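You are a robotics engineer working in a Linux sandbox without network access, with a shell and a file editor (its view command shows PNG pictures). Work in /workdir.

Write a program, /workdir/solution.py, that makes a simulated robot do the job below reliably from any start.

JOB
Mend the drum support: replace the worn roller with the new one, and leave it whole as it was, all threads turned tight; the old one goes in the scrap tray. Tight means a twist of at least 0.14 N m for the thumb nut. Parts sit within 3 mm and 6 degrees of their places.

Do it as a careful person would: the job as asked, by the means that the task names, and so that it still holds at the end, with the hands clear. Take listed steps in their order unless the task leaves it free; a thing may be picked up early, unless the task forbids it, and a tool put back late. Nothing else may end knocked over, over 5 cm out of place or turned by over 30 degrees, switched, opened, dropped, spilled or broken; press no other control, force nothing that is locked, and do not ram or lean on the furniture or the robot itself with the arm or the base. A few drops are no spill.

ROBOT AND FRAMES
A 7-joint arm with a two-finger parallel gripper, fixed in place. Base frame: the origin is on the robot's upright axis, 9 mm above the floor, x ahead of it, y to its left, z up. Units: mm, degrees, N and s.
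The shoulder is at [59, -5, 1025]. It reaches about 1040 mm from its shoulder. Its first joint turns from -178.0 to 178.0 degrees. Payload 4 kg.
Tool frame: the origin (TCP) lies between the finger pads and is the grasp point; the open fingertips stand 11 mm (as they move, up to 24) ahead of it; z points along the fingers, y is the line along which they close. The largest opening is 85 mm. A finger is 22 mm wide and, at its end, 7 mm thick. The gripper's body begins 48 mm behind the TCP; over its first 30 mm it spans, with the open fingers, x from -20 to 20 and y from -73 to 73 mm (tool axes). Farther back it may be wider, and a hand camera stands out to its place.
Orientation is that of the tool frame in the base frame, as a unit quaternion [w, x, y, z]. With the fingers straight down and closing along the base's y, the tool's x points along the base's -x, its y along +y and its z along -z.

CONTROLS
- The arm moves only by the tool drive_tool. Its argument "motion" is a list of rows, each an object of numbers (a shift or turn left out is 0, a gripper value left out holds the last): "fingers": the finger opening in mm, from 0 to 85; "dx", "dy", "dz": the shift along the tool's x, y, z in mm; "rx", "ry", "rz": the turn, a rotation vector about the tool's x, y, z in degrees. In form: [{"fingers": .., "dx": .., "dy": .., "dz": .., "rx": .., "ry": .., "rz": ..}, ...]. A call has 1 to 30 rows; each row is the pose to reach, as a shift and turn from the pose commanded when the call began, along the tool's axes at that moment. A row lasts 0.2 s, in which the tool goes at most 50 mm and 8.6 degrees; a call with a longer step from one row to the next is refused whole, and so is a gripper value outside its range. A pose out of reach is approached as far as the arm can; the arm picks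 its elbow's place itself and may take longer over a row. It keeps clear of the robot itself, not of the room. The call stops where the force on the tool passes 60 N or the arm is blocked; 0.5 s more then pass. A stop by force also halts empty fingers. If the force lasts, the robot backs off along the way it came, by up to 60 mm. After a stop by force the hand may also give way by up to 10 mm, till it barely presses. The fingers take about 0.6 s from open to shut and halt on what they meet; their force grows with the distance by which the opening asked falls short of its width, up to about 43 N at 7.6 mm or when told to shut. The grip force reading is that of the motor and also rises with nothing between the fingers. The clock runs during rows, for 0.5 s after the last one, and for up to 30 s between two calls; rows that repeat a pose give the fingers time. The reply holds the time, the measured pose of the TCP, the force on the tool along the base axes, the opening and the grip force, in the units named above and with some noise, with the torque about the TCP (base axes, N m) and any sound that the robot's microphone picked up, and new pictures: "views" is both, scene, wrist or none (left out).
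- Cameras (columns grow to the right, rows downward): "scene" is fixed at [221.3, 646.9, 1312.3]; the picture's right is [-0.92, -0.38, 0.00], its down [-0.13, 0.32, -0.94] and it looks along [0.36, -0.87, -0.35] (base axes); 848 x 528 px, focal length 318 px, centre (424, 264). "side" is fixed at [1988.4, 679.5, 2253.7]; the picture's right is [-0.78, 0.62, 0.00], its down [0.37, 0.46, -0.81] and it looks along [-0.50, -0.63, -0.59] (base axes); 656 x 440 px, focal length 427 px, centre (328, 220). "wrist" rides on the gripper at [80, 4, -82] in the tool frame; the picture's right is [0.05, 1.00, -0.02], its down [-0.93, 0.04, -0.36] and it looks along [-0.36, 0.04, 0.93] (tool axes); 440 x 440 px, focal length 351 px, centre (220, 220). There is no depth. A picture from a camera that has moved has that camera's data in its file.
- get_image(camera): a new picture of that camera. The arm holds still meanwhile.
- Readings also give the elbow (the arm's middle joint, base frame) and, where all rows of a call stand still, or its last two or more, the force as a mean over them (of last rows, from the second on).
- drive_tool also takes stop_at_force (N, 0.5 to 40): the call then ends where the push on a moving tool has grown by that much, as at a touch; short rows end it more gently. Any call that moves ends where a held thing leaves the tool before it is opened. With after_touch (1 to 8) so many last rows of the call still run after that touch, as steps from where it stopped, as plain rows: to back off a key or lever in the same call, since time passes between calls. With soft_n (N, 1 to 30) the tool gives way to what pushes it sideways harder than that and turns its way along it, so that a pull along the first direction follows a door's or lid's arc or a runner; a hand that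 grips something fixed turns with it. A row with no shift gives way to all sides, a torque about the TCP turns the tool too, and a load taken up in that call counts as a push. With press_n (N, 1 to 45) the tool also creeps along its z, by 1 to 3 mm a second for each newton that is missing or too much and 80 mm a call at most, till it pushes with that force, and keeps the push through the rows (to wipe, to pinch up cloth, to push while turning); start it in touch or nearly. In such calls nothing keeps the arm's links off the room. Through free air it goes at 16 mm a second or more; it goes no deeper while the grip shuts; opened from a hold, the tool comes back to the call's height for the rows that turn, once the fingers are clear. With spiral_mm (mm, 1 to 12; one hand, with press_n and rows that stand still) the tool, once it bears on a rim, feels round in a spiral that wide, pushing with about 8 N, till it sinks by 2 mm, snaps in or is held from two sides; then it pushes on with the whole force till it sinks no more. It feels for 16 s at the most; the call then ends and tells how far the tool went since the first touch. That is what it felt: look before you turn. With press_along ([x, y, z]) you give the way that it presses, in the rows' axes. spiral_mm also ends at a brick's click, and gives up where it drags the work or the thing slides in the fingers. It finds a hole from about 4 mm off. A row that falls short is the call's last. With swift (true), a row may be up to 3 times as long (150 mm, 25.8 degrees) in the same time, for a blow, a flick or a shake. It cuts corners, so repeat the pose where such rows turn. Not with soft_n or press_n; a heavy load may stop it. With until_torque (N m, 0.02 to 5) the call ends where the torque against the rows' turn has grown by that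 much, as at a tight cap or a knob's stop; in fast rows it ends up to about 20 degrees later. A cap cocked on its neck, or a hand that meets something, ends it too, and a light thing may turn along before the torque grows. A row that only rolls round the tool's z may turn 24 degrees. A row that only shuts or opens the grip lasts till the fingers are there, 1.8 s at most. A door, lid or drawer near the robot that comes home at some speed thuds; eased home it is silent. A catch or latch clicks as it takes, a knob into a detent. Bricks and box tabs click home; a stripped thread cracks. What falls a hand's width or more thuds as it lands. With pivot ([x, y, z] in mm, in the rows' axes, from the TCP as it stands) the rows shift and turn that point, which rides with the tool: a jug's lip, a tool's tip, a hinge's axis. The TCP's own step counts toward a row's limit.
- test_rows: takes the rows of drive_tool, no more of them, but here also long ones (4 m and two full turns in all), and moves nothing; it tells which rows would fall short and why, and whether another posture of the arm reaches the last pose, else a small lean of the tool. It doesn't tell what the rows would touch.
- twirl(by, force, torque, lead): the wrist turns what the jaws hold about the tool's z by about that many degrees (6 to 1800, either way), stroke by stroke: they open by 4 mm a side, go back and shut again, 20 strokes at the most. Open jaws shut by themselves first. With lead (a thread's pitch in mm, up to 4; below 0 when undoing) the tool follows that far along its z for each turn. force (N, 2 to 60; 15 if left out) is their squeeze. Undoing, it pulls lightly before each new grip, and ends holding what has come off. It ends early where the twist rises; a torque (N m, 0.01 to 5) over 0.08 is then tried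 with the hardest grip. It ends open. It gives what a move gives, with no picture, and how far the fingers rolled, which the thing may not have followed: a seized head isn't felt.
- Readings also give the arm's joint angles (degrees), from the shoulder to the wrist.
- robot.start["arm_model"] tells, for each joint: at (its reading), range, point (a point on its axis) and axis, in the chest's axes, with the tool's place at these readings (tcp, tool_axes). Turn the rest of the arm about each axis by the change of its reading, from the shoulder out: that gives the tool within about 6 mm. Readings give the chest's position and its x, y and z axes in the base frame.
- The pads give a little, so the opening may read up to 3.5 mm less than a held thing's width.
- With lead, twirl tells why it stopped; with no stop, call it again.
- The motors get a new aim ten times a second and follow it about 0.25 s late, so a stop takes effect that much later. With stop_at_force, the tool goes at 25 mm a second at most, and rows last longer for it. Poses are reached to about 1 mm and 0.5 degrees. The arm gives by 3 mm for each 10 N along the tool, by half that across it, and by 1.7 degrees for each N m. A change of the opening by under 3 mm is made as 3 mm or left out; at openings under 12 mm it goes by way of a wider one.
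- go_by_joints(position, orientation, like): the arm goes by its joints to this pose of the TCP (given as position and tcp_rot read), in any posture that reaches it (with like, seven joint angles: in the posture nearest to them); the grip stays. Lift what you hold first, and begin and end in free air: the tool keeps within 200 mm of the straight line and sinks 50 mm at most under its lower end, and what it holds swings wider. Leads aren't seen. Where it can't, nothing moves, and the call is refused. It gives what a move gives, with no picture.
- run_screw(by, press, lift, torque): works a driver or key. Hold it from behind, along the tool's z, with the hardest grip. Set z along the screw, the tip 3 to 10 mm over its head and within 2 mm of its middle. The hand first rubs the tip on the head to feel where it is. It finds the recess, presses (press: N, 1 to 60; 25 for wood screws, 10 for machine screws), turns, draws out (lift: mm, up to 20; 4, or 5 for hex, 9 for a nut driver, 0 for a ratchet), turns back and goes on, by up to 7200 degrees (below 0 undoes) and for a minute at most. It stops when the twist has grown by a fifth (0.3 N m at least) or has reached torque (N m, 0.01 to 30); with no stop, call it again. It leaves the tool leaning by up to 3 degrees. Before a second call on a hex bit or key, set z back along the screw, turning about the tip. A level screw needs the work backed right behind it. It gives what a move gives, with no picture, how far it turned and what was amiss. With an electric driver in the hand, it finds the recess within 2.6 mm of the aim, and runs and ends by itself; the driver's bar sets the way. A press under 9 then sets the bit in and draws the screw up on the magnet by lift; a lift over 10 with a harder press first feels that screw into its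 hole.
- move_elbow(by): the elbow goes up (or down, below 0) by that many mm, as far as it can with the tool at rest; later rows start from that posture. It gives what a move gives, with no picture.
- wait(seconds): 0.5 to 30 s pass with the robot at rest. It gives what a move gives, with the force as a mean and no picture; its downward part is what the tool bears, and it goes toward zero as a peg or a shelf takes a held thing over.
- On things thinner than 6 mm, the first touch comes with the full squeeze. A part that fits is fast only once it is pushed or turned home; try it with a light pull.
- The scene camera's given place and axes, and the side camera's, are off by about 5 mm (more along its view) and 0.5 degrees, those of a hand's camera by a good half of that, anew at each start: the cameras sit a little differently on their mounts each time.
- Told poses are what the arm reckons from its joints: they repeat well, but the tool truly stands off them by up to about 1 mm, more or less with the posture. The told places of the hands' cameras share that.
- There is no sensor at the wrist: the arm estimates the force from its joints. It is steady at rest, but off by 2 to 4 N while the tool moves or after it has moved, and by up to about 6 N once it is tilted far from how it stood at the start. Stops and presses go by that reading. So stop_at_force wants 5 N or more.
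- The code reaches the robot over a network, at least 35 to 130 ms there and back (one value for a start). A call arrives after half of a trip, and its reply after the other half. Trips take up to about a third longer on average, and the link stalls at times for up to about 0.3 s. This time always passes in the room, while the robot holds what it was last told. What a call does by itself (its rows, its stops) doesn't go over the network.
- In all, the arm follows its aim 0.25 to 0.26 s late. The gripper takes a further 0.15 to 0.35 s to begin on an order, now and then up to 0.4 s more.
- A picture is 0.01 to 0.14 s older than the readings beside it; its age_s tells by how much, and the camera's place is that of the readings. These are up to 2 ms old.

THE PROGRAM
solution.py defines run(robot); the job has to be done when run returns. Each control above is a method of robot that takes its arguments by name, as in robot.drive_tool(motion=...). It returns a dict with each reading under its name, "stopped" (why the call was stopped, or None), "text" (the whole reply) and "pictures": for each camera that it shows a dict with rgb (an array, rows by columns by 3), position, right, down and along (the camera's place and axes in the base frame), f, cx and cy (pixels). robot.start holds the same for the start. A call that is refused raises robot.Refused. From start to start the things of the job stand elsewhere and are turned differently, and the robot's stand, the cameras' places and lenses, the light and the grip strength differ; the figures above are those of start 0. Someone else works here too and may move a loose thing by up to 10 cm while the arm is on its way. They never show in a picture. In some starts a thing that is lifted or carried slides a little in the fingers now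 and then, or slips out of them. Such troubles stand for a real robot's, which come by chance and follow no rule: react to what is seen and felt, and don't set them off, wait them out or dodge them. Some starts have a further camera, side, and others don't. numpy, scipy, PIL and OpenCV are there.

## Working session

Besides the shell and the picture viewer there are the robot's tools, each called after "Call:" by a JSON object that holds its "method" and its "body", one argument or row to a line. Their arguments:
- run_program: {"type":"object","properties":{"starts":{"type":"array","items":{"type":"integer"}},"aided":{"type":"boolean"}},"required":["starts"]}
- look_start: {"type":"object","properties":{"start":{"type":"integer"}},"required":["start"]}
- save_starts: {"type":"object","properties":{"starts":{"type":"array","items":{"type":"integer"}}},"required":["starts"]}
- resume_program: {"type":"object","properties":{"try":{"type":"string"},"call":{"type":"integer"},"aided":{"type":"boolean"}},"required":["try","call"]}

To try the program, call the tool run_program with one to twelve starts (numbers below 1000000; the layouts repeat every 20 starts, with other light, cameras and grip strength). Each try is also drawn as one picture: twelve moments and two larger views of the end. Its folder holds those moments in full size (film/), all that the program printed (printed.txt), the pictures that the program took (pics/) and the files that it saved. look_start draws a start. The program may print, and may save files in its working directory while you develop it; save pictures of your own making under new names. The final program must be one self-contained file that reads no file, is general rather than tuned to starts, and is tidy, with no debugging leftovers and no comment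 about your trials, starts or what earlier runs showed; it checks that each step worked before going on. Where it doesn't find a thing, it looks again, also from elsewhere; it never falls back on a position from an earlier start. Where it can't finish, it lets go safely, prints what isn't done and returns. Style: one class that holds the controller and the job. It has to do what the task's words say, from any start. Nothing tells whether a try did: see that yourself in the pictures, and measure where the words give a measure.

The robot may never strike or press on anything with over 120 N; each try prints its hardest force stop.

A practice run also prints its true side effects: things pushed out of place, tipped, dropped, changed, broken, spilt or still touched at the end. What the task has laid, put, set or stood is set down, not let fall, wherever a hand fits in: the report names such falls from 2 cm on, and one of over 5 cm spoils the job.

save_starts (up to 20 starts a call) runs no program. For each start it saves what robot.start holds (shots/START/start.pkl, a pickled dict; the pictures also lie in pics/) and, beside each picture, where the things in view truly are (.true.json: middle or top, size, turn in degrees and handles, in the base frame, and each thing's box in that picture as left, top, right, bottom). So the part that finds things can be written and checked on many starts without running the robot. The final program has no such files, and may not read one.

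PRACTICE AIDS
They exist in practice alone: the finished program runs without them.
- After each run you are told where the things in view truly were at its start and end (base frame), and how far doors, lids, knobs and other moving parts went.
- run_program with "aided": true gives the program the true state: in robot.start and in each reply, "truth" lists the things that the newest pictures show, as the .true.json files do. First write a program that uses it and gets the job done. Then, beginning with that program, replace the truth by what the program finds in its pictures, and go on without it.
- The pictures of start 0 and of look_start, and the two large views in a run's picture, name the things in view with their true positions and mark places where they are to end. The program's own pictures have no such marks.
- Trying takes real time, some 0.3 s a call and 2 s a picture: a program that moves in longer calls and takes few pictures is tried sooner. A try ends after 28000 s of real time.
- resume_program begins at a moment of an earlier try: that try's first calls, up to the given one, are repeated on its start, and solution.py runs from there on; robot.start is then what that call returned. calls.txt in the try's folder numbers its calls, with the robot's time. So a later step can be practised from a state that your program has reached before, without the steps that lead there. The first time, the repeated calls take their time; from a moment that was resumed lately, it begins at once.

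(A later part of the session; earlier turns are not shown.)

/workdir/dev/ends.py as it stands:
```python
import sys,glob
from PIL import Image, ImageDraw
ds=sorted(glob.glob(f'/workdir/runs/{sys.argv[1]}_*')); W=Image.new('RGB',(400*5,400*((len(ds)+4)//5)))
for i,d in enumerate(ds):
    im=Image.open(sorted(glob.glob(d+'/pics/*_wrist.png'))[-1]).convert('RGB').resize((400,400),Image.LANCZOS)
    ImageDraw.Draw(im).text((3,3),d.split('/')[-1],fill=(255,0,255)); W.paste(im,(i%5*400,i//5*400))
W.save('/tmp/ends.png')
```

Call:
{"method": "run_program", "body": {
  "starts": [6010,6111,6212,6313,6414,6515,6616,6717,6818,6919]
}}

```text
start 6010: the program ran to its end; ended at 957 s after 571 calls; force stops 0; side effects: none; picture: runs/037_start6010/film.png
truly, at the start (base frame, mm): roller bracket middle [243.0, 513.0, 772.0], turned 6.0 degrees; new roller middle [37.0, 586.0, 746.0], turned -7.0 degrees; new roller middle [310.0, 520.0, 764.0], turned 6.0 degrees; keeper bar middle [243.0, 513.0, 798.0], turned 6.0 degrees; thumb nut middle [176.0, 506.0, 804.0], turned 83.0 degrees; thumb nut middle [310.0, 520.0, 804.0], turned 44.0 degrees; worn roller middle [176.0, 506.0, 764.0], turned 6.0 degrees; scrap top [468.0, 528.0, 740.0], turned 153.0 degrees; scrap tray middle [468.0, 528.0, 750.0], turned 153.0 degrees; dryer roller parts board middle [219.0, 501.0, 731.0], turned 1.0 degrees
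truly, at the end (base frame, mm): roller bracket middle [243.0, 513.0, 772.0], turned 6.0 degrees; new roller middle [176.0, 505.0, 764.0], turned -121.0 degrees; new roller middle [309.0, 520.0, 764.0], turned 6.0 degrees; keeper bar middle [241.0, 513.0, 798.0], turned 6.0 degrees; thumb nut middle [176.0, 505.0, 803.0], turned 83.0 degrees; thumb nut middle [309.0, 520.0, 803.0], turned 39.0 degrees; worn roller middle [468.0, 528.0, 750.0], turned -117.0 degrees; scrap top [469.0, 529.0, 740.0], turned 153.0 degrees; scrap tray middle [469.0, 529.0, 750.0], turned 153.0 degrees; dryer roller parts board middle [219.0, 501.0, 731.0], turned 1.0 degrees; drum support leaflet middle [165.0, 764.0, 860.0], turned -5.0 degrees
The roller is replaced, both nuts are tight and the worn roller is in the tray.

start 6111: the program ran to its end; ended at 944 s after 632 calls; force stops 0; side effects: none; picture: runs/037_start6111/film.png
truly, at the start (base frame, mm): roller bracket middle [487.0, 302.0, 771.0], turned -58.0 degrees; new roller middle [367.0, 459.0, 745.0], turned -4.0 degrees; spacer middle [451.0, 360.0, 781.0], turned -58.0 degrees; new roller middle [524.0, 245.0, 762.0], turned -58.0 degrees; spacer middle [524.0, 245.0, 781.0], turned -58.0 degrees; keeper bar middle [487.0, 302.0, 797.0], turned -58.0 degrees; thumb nut middle [451.0, 360.0, 801.0], turned -58.0 degrees; thumb nut middle [524.0, 245.0, 803.0], turned 37.0 degrees; worn roller middle [451.0, 360.0, 762.0], turned -58.0 degrees; scrap top [656.0, 75.0, 738.0], turned 124.0 degrees; dryer roller parts board middle [485.0, 262.0, 730.0], turned -47.0 degrees; scrap tray middle [656.0, 75.0, 747.0], turned 124.0 degrees
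truly, at the end (base frame, mm): roller bracket middle [489.0, 301.0, 771.0], turned -58.0 degrees; new roller middle [452.0, 359.0, 762.0], turned 13.0 degrees; new roller middle [525.0, 243.0, 762.0], turned -58.0 degrees; spacer middle [525.0, 243.0, 781.0], turned -58.0 degrees; keeper bar middle [488.0, 302.0, 797.0], turned -58.0 degrees; thumb nut middle [452.0, 359.0, 801.0], turned -123.0 degrees; thumb nut middle [525.0, 243.0, 801.0], turned 150.0 degrees; worn roller middle [656.0, 75.0, 748.0], turned -56.0 degrees; scrap top [656.0, 75.0, 738.0], turned 124.0 degrees; scrap tray middle [656.0, 75.0, 747.0], turned 124.0 degrees; dryer roller parts board middle [485.0, 262.0, 730.0], turned -47.0 degrees; drum support leaflet middle [683.0, 462.0, 858.0], turned -49.0 degrees
The spacer has shifted in the fingers or would not go on; it is gripped anew.
The roller is replaced, both nuts are tight and the worn roller is in the tray.

start 6212: the program ran to its end; ended at 868 s after 517 calls; force stops 0; side effects: none; picture: runs/037_start6212/film.png
truly, at the start (base frame, mm): roller bracket middle [584.0, 338.0, 787.0], turned -35.0 degrees; new roller middle [375.0, 367.0, 760.0], turned -139.0 degrees; spacer middle [527.0, 377.0, 797.0], turned -35.0 degrees; new roller middle [640.0, 298.0, 778.0], turned -35.0 degrees; spacer middle [640.0, 298.0, 797.0], turned -35.0 degrees; keeper bar middle [584.0, 338.0, 814.0], turned -35.0 degrees; thumb nut middle [527.0, 377.0, 818.0], turned 59.0 degrees; thumb nut middle [640.0, 298.0, 820.0], turned 93.0 degrees; worn roller middle [527.0, 377.0, 778.0], turned -35.0 degrees; scrap top [743.0, 179.0, 754.0], turned -30.0 degrees; dryer roller parts board middle [594.0, 254.0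, 745.0], turned -43.0 degrees; scrap tray middle [743.0, 179.0, 764.0], turned -30.0 degrees
truly, at the end (base frame, mm): roller bracket middle [584.0, 336.0, 787.0], turned -35.0 degrees; new roller middle [528.0, 375.0, 778.0], turned -39.0 degrees; spacer middle [528.0, 375.0, 797.0], turned -9.0 degrees; new roller middle [641.0, 297.0, 778.0], turned -35.0 degrees; keeper bar middle [584.0, 336.0, 814.0], turned -35.0 degrees; thumb nut middle [528.0, 376.0, 818.0], turned 4.0 degrees; thumb nut middle [641.0, 296.0, 818.0], turned 180.0 degrees; worn roller middle [742.0, 178.0, 765.0], turned -30.0 degrees; scrap top [743.0, 179.0, 754.0], turned -30.0 degrees; scrap tray middle [743.0, 179.0, 764.0], turned -30.0 degrees; dryer roller parts board middle [594.0, 254.0, 745.0], turned -43.0 degrees; drum support leaflet middle [780.0, 485.0, 874.0], turned -33.0 degrees
The nut has shifted in the fingers or would not go on; it is gripped anew.
The roller is replaced, both nuts are tight and the worn roller is in the tray.

start 6313: the program ran to its end; ended at 790 s after 494 calls; force stops 0; side effects: none; picture: runs/037_start6313/film.png
truly, at the start (base frame, mm): roller bracket middle [568.0, 170.0, 782.0], turned -46.0 degrees; new roller middle [451.0, 378.0, 756.0], turned -1.0 degrees; spacer middle [522.0, 217.0, 791.0], turned -46.0 degrees; new roller middle [614.0, 123.0, 773.0], turned -46.0 degrees; spacer middle [614.0, 123.0, 791.0], turned -46.0 degrees; keeper bar middle [568.0, 170.0, 807.0], turned -46.0 degrees; thumb nut middle [522.0, 217.0, 812.0], turned -136.0 degrees; thumb nut middle [614.0, 123.0, 811.0], turned -46.0 degrees; worn roller middle [522.0, 217.0, 773.0], turned -46.0 degrees; scrap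 top [719.0, 3.0, 750.0], turned 87.0 degrees; scrap tray middle [719.0, 3.0, 760.0], turned 87.0 degrees; dryer roller parts board middle [542.0, 193.0, 742.0], turned -46.0 degrees
truly, at the end (base frame, mm): roller bracket middle [569.0, 169.0, 782.0], turned -46.0 degrees; new roller middle [523.0, 216.0, 773.0], turned 163.0 degrees; spacer middle [523.0, 217.0, 791.0], turned -46.0 degrees; new roller middle [615.0, 122.0, 773.0], turned -46.0 degrees; keeper bar middle [569.0, 171.0, 807.0], turned -46.0 degrees; thumb nut middle [523.0, 217.0, 811.0], turned 136.0 degrees; thumb nut middle [615.0, 122.0, 811.0], turned -8.0 degrees; worn roller middle [718.0, 3.0, 760.0], turned -92.0 degrees; scrap top [719.0, 4.0, 750.0], turned 87.0 degrees; scrap tray middle [719.0, 4.0, 760.0], turned 87.0 degrees; dryer roller parts board middle [542.0, 193.0, 742.0], turned -46.0 degrees; drum support leaflet middle [724.0, 366.0, 870.0], turned -51.0 degrees
The roller is replaced, both nuts are tight and the worn roller is in the tray.

start 6414: the program ran to its end; ended at 978 s after 591 calls; force stops 0; side effects: none; picture: runs/037_start6414/film.png
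truly, at the start (base frame, mm): roller bracket middle [434.0, 304.0, 782.0], turned -48.0 degrees; new roller middle [274.0, 453.0, 757.0], turned 107.0 degrees; spacer middle [390.0, 352.0, 791.0], turned -48.0 degrees; new roller middle [478.0, 256.0, 773.0], turned -48.0 degrees; keeper bar middle [434.0, 304.0, 807.0], turned -48.0 degrees; thumb nut middle [390.0, 352.0, 811.0], turned -48.0 degrees; thumb nut middle [478.0, 256.0, 813.0], turned -38.0 degrees; worn roller middle [390.0, 352.0, 773.0], turned -48.0 degrees; scrap top [638.0, 181.0, 750.0], turned -143.0 degrees; scrap tray middle [638.0, 181.0, 760.0], turned -143.0 degrees
truly, at the end (base frame, mm): roller bracket middle [433.0, 303.0, 782.0], turned -48.0 degrees; new roller middle [390.0, 351.0, 773.0], turned 180.0 degrees; spacer middle [390.0, 351.0, 791.0], turned -33.0 degrees; new roller middle [477.0, 255.0, 773.0], turned -47.0 degrees; keeper bar middle [433.0, 302.0, 807.0], turned -47.0 degrees; thumb nut middle [389.0, 351.0, 811.0], turned 161.0 degrees; thumb nut middle [477.0, 255.0, 811.0], turned 145.0 degrees; worn roller middle [639.0, 180.0, 760.0], turned -52.0 degrees; scrap top [638.0, 181.0, 750.0], turned -143.0 degrees; scrap tray middle [638.0, 181.0, 760.0], turned -143.0 degrees; dryer roller parts board middle [460.0, 340.0, 742.0], turned -43.0 degrees; drum support leaflet middle [650.0, 541.0, 870.0], turned -44.0 degrees
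The nut has shifted in the fingers or would not go on; it is gripped anew.
The roller is replaced, both nuts are tight and the worn roller is in the tray.

start 6515: the program ran to its end; ended at 995 s after 614 calls; force stops 0; side effects: none; picture: runs/037_start6515/film.png
truly, at the start (base frame, mm): roller bracket middle [505.0, 276.0, 788.0], turned -66.0 degrees; new roller middle [345.0, 458.0, 762.0], turned 160.0 degrees; spacer middle [478.0, 337.0, 797.0], turned -66.0 degrees; new roller middle [532.0, 216.0, 779.0], turned -66.0 degrees; spacer middle [532.0, 216.0, 797.0], turned -66.0 degrees; keeper bar middle [505.0, 276.0, 813.0], turned -66.0 degrees; thumb nut middle [478.0, 337.0, 819.0], turned -51.0 degrees; thumb nut middle [532.0, 216.0, 818.0], turned -66.0 degrees; worn roller middle [478.0, 337.0, 779.0], turned -66.0 degrees; scrap top [695.0, 116.0, 756.0], turned -170.0 degrees; dryer roller parts board middle [542.0, 291.0, 747.0], turned -50.0 degrees; scrap tray middle [695.0, 116.0, 766.0], turned -170.0 degrees
truly, at the end (base frame, mm): roller bracket middle [506.0, 276.0, 788.0], turned -65.0 degrees; new roller middle [479.0, 335.0, 779.0], turned -145.0 degrees; spacer middle [479.0, 336.0, 797.0], turned -83.0 degrees; new roller middle [534.0, 216.0, 779.0], turned -65.0 degrees; spacer middle [534.0, 216.0, 797.0], turned -65.0 degrees; keeper bar middle [505.0, 276.0, 813.0], turned -66.0 degrees; thumb nut middle [479.0, 336.0, 818.0], turned 47.0 degrees; thumb nut middle [534.0, 215.0, 818.0], turned -161.0 degrees; worn roller middle [695.0, 116.0, 766.0], turned -80.0 degrees; scrap top [695.0, 116.0, 756.0], turned -170.0 degrees; scrap tray middle [695.0, 116.0, 766.0], turned -170.0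 degrees; dryer roller parts board middle [542.0, 291.0, 747.0], turned -50.0 degrees; drum support leaflet middle [734.0, 447.0, 876.0], turned -50.0 degrees
The roller is replaced, both nuts are tight and the worn roller is in the tray.

start 6616: the program ran to its end; ended at 840 s after 521 calls; force stops 0; side effects: none; picture: runs/037_start6616/film.png
truly, at the start (base frame, mm): roller bracket middle [467.0, 229.0, 782.0], turned -49.0 degrees; new roller middle [242.0, 470.0, 756.0], turned 179.0 degrees; spacer middle [423.0, 280.0, 792.0], turned -49.0 degrees; new roller middle [512.0, 178.0, 773.0], turned -49.0 degrees; spacer middle [512.0, 178.0, 792.0], turned -49.0 degrees; keeper bar middle [467.0, 229.0, 808.0], turned -49.0 degrees; thumb nut middle [423.0, 280.0, 814.0], turned -50.0 degrees; thumb nut middle [512.0, 178.0, 813.0], turned 107.0 degrees; worn roller middle [423.0, 280.0, 773.0], turned -49.0 degrees; scrap top [637.0, 120.0, 749.0], turned 161.0 degrees; dryer roller parts board middle [476.0, 276.0, 741.0], turned -47.0 degrees; drum support leaflet middle [670.0, 466.0, 870.0], turned -43.0 degrees
truly, at the end (base frame, mm): roller bracket middle [468.0, 229.0, 782.0], turned -49.0 degrees; new roller middle [424.0, 280.0, 773.0], turned -110.0 degrees; spacer middle [424.0, 280.0, 792.0], turned -68.0 degrees; new roller middle [513.0, 178.0, 773.0], turned -49.0 degrees; spacer middle [513.0, 178.0, 792.0], turned -49.0 degrees; keeper bar middle [467.0, 229.0, 808.0], turned -49.0 degrees; thumb nut middle [424.0, 280.0, 813.0], turned 56.0 degrees; thumb nut middle [513.0, 178.0, 813.0], turned 58.0 degrees; worn roller middle [637.0, 120.0, 760.0], turned -109.0 degrees; scrap top [637.0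, 120.0, 749.0], turned 161.0 degrees; scrap tray middle [637.0, 120.0, 760.0], turned 161.0 degrees; dryer roller parts board middle [476.0, 276.0, 741.0], turned -47.0 degrees; drum support leaflet middle [670.0, 466.0, 870.0], turned -43.0 degrees
The roller is replaced, both nuts are tight and the worn roller is in the tray.

start 6717: the program ran to its end; ended at 884 s after 562 calls; force stops 0; side effects: none; picture: runs/037_start6717/film.png
truly, at the start (base frame, mm): roller bracket middle [522.0, 249.0, 778.0], turned -61.0 degrees; new roller middle [339.0, 481.0, 752.0], turned -57.0 degrees; spacer middle [490.0, 308.0, 787.0], turned -61.0 degrees; new roller middle [555.0, 190.0, 769.0], turned -61.0 degrees; spacer middle [555.0, 190.0, 787.0], turned -61.0 degrees; keeper bar middle [522.0, 249.0, 804.0], turned -61.0 degrees; thumb nut middle [490.0, 308.0, 808.0], turned -61.0 degrees; thumb nut middle [555.0, 190.0, 811.0], turned -73.0 degrees; worn roller middle [490.0, 308.0, 769.0], turned -61.0 degrees; scrap top [699.0, 79.0, 745.0], turned -69.0 degrees; dryer roller parts board middle [505.0, 249.0, 737.0], turned -42.0 degrees; drum support leaflet middle [661.0, 453.0, 865.0], turned -44.0 degrees; scrap tray middle [699.0, 79.0, 756.0], turned -69.0 degrees
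truly, at the end (base frame, mm): roller bracket middle [523.0, 248.0, 778.0], turned -61.0 degrees; new roller middle [490.0, 307.0, 769.0], turned -59.0 degrees; spacer middle [490.0, 308.0, 787.0], turned -106.0 degrees; new roller middle [555.0, 189.0, 769.0], turned -61.0 degrees; spacer middle [555.0, 189.0, 787.0], turned -61.0 degrees; keeper bar middle [523.0, 249.0, 804.0], turned -61.0 degrees; thumb nut middle [491.0, 307.0, 808.0], turned 25.0 degrees; thumb nut middle [556.0, 189.0, 808.0], turned -168.0 degrees; worn roller middle [699.0, 79.0, 756.0], turned -70.0 degrees; scrap top [699.0, 80.0, 745.0], turned -69.0 degrees; scrap tray middle [699.0, 80.0, 756.0], turned -69.0 degrees; dryer roller parts board middle [505.0, 249.0, 737.0], turned -42.0 degrees; drum support leaflet middle [661.0, 453.0, 865.0], turned -44.0 degrees
The roller is replaced, both nuts are tight and the worn roller is in the tray.

start 6818: the program ran to its end; ended at 843 s after 515 calls; force stops 0; side effects: none; picture: runs/037_start6818/film.png
truly, at the start (base frame, mm): roller bracket middle [522.0, 223.0, 789.0], turned -58.0 degrees; new roller middle [346.0, 485.0, 763.0], turned -81.0 degrees; spacer middle [486.0, 279.0, 799.0], turned -58.0 degrees; new roller middle [558.0, 166.0, 781.0], turned -58.0 degrees; spacer middle [558.0, 166.0, 799.0], turned -58.0 degrees; keeper bar middle [522.0, 223.0, 815.0], turned -58.0 degrees; thumb nut middle [486.0, 279.0, 820.0], turned -40.0 degrees; thumb nut middle [558.0, 166.0, 819.0], turned -58.0 degrees; worn roller middle [486.0, 279.0, 781.0], turned -58.0 degrees; scrap top [715.0, 91.0, 757.0], turned 173.0 degrees; scrap tray middle [715.0, 91.0, 767.0], turned 173.0 degrees
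truly, at the end (base frame, mm): roller bracket middle [521.0, 222.0, 789.0], turned -57.0 degrees; new roller middle [484.0, 279.0, 781.0], turned -124.0 degrees; spacer middle [484.0, 279.0, 799.0], turned -69.0 degrees; new roller middle [557.0, 166.0, 781.0], turned -57.0 degrees; spacer middle [557.0, 166.0, 799.0], turned -57.0 degrees; keeper bar middle [520.0, 221.0, 815.0], turned -57.0 degrees; thumb nut middle [484.0, 278.0, 819.0], turned -98.0 degrees; thumb nut middle [557.0, 166.0, 819.0], turned 159.0 degrees; worn roller middle [715.0, 92.0, 767.0], turned -98.0 degrees; scrap top [715.0, 91.0, 757.0], turned 173.0 degrees; scrap tray middle [715.0, 91.0, 767.0], turned 173.0 degrees; dryer roller parts board middle [539.0, 260.0, 749.0], turned -51.0 degrees; drum support leaflet middle [732.0, 418.0, 877.0], turned -54.0 degrees
The roller is replaced, both nuts are tight and the worn roller is in the tray.

start 6919: the program ran to its end; ended at 1159 s after 750 calls; force stops 0; side effects: none; picture: runs/037_start6919/film.png
truly, at the start (base frame, mm): roller bracket middle [638.0, 96.0, 773.0], turned -42.0 degrees; new roller middle [423.0, 218.0, 747.0], turned -165.0 degrees; spacer middle [587.0, 143.0, 783.0], turned -42.0 degrees; new roller middle [689.0, 50.0, 764.0], turned -42.0 degrees; spacer middle [689.0, 50.0, 783.0], turned -42.0 degrees; keeper bar middle [638.0, 96.0, 800.0], turned -42.0 degrees; thumb nut middle [587.0, 143.0, 805.0], turned -42.0 degrees; thumb nut middle [689.0, 50.0, 806.0], turned 2.0 degrees; worn roller middle [587.0, 143.0, 764.0], turned -42.0 degrees; scrap top [789.0, -52.0, 740.0], turned -139.0 degrees; dryer roller parts board middle [604.0, 112.0, 732.0], turned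 -50.0 degrees; scrap tray middle [789.0, -52.0, 750.0], turned -139.0 degrees; drum support leaflet middle [798.0, 281.0, 860.0], turned -56.0 degrees
truly, at the end (base frame, mm): roller bracket middle [640.0, 98.0, 773.0], turned -41.0 degrees; new roller middle [588.0, 144.0, 764.0], turned -24.0 degrees; spacer middle [588.0, 144.0, 783.0], turned -40.0 degrees; new roller middle [692.0, 53.0, 764.0], turned -41.0 degrees; spacer middle [692.0, 53.0, 783.0], turned -41.0 degrees; keeper bar middle [640.0, 97.0, 800.0], turned -41.0 degrees; thumb nut middle [588.0, 144.0, 805.0], turned -114.0 degrees; thumb nut middle [692.0, 52.0, 805.0], turned -61.0 degrees; worn roller middle [788.0, -51.0, 751.0], turned -48.0 degrees; scrap top [789.0, -52.0, 740.0], turned -139.0 degrees; scrap tray middle [789.0, -52.0, 750.0], turned -139.0 degrees; dryer roller parts board middle [604.0, 112.0, 732.0], turned -50.0 degrees; drum support leaflet middle [798.0, 281.0, 860.0], turned -56.0 degrees
The new roller has shifted in the fingers or would not go on; it is gripped anew.
The roller is replaced, both nuts are tight and the worn roller is in the tray.
```

```bash
cd /workdir && cmp solution.py dev/final_v22.py && echo same && python -m py_compile solution.py && echo ok && grep -n -i -E "truth|open\(|debug|pickle|imwrite|\.save\(" solution.py; python dev/ends.py 037 && cp /tmp/ends.png /tmp/ends037.png; python dev/ends.py 036 && cp /tmp/ends.png /tmp/ends036.png; ls -la /tmp/ends03*.png
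```

```text
same
ok
-rw-r--r-- 1 agent agent 2322350 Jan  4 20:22 /tmp/ends036.png
-rw-r--r-- 1 agent agent 2253865 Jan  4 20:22 /tmp/ends037.png
```

View /tmp/ends037.png

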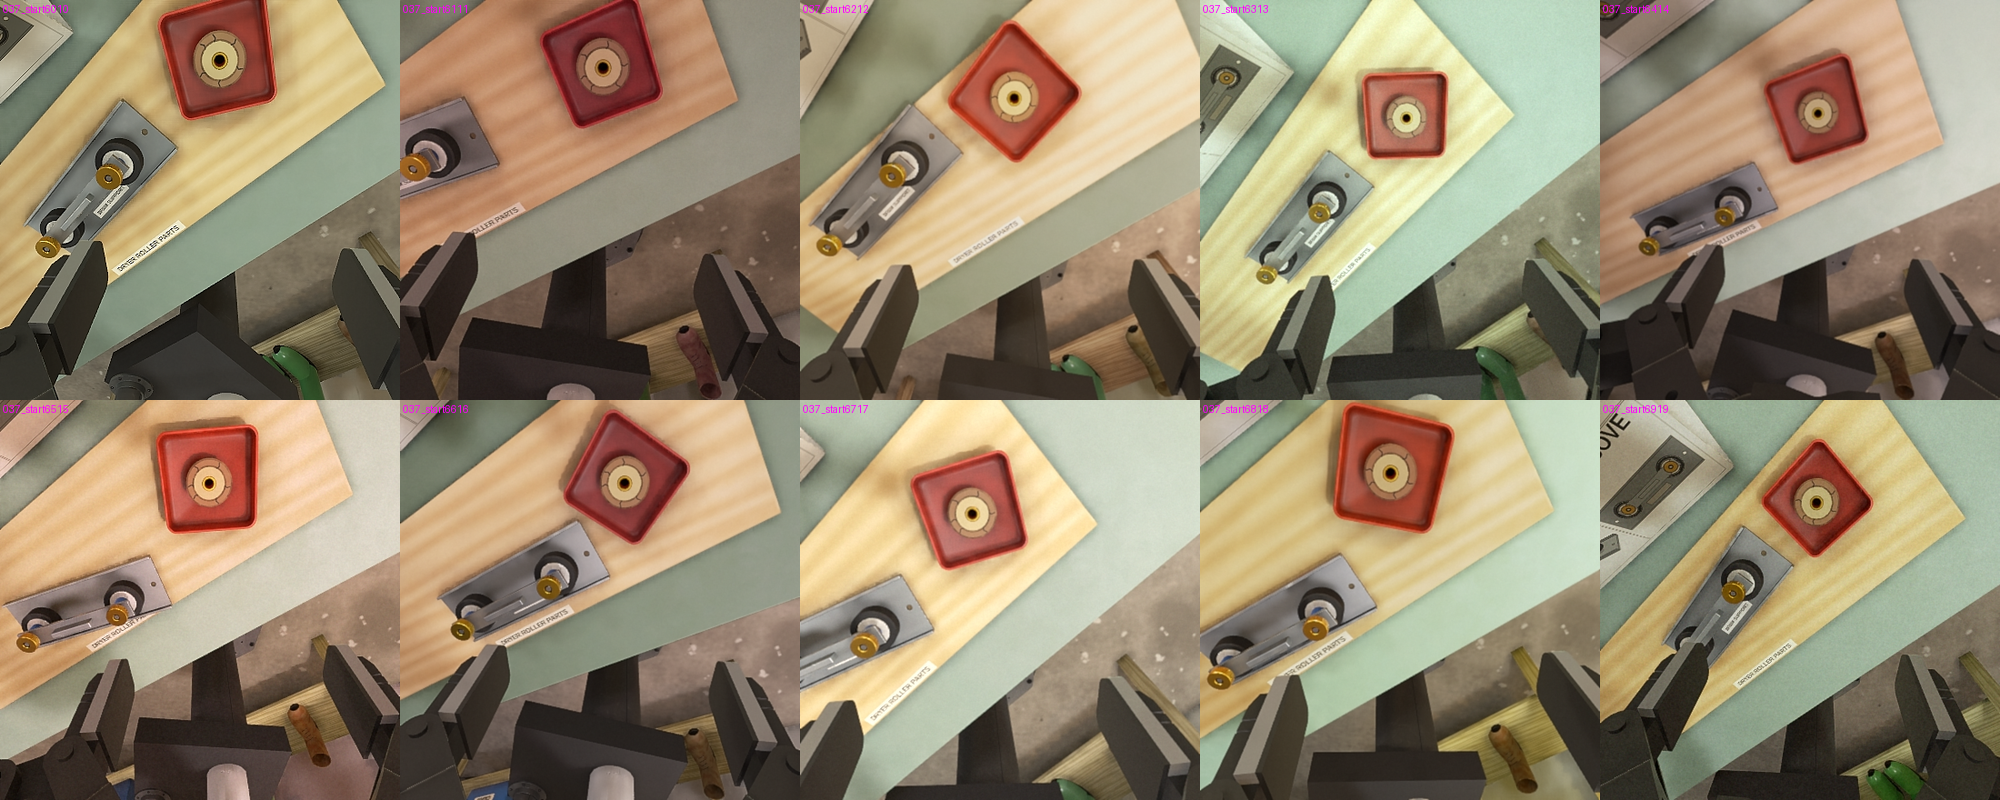

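View /tmp/ends036.png

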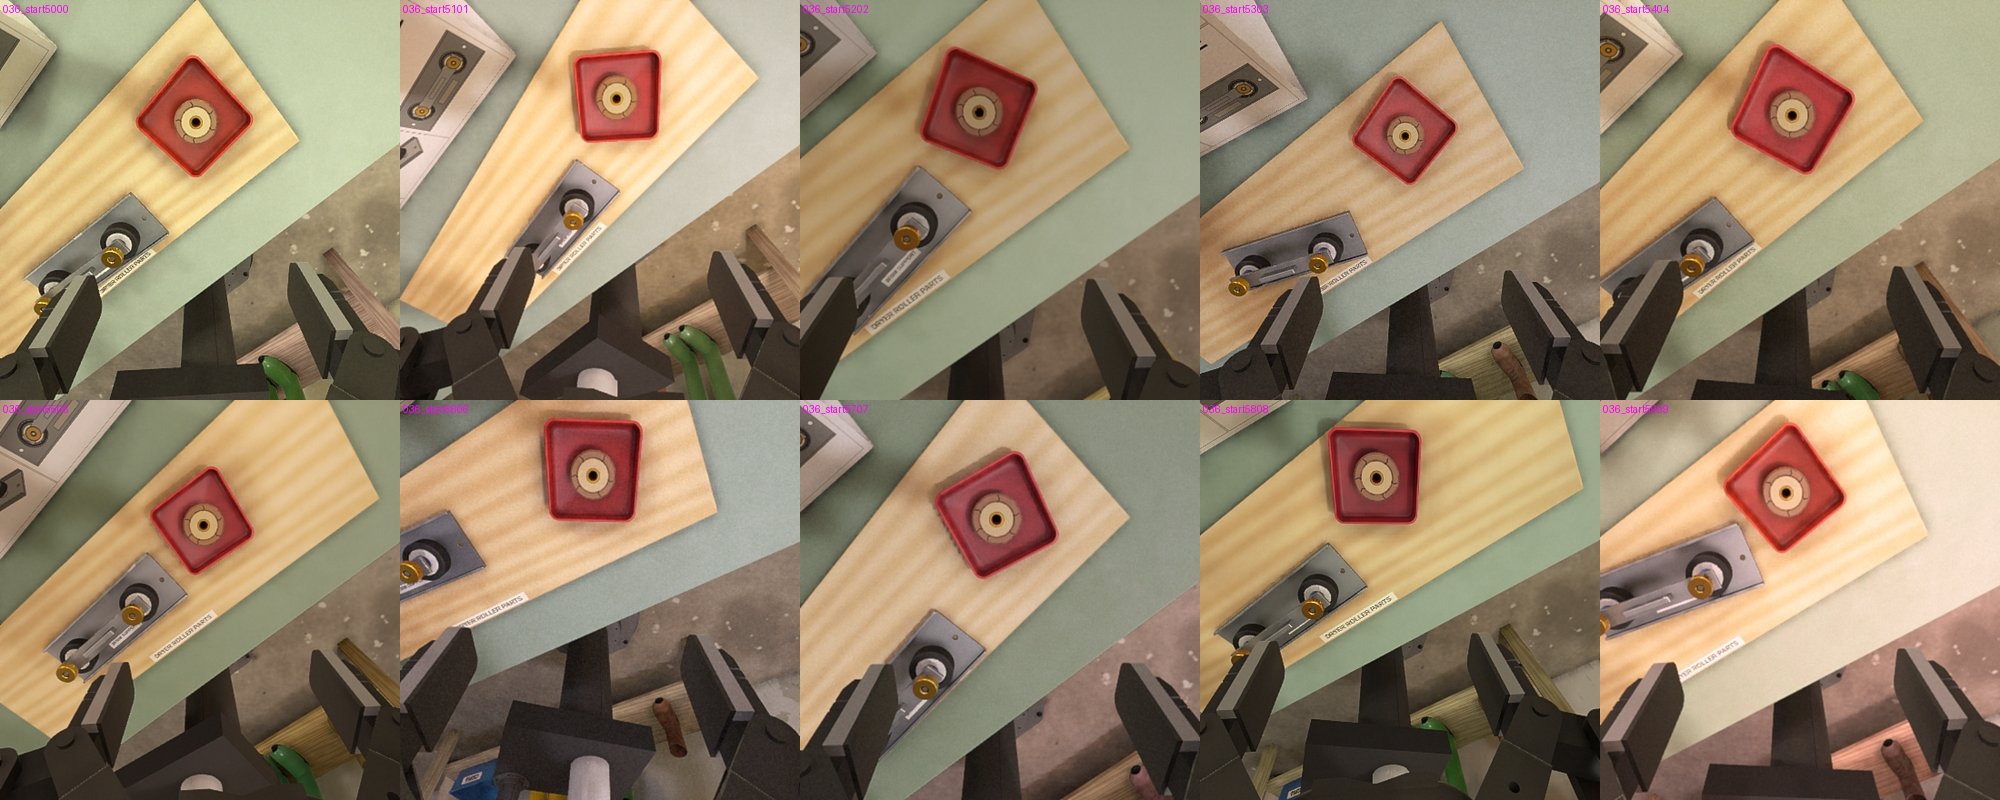

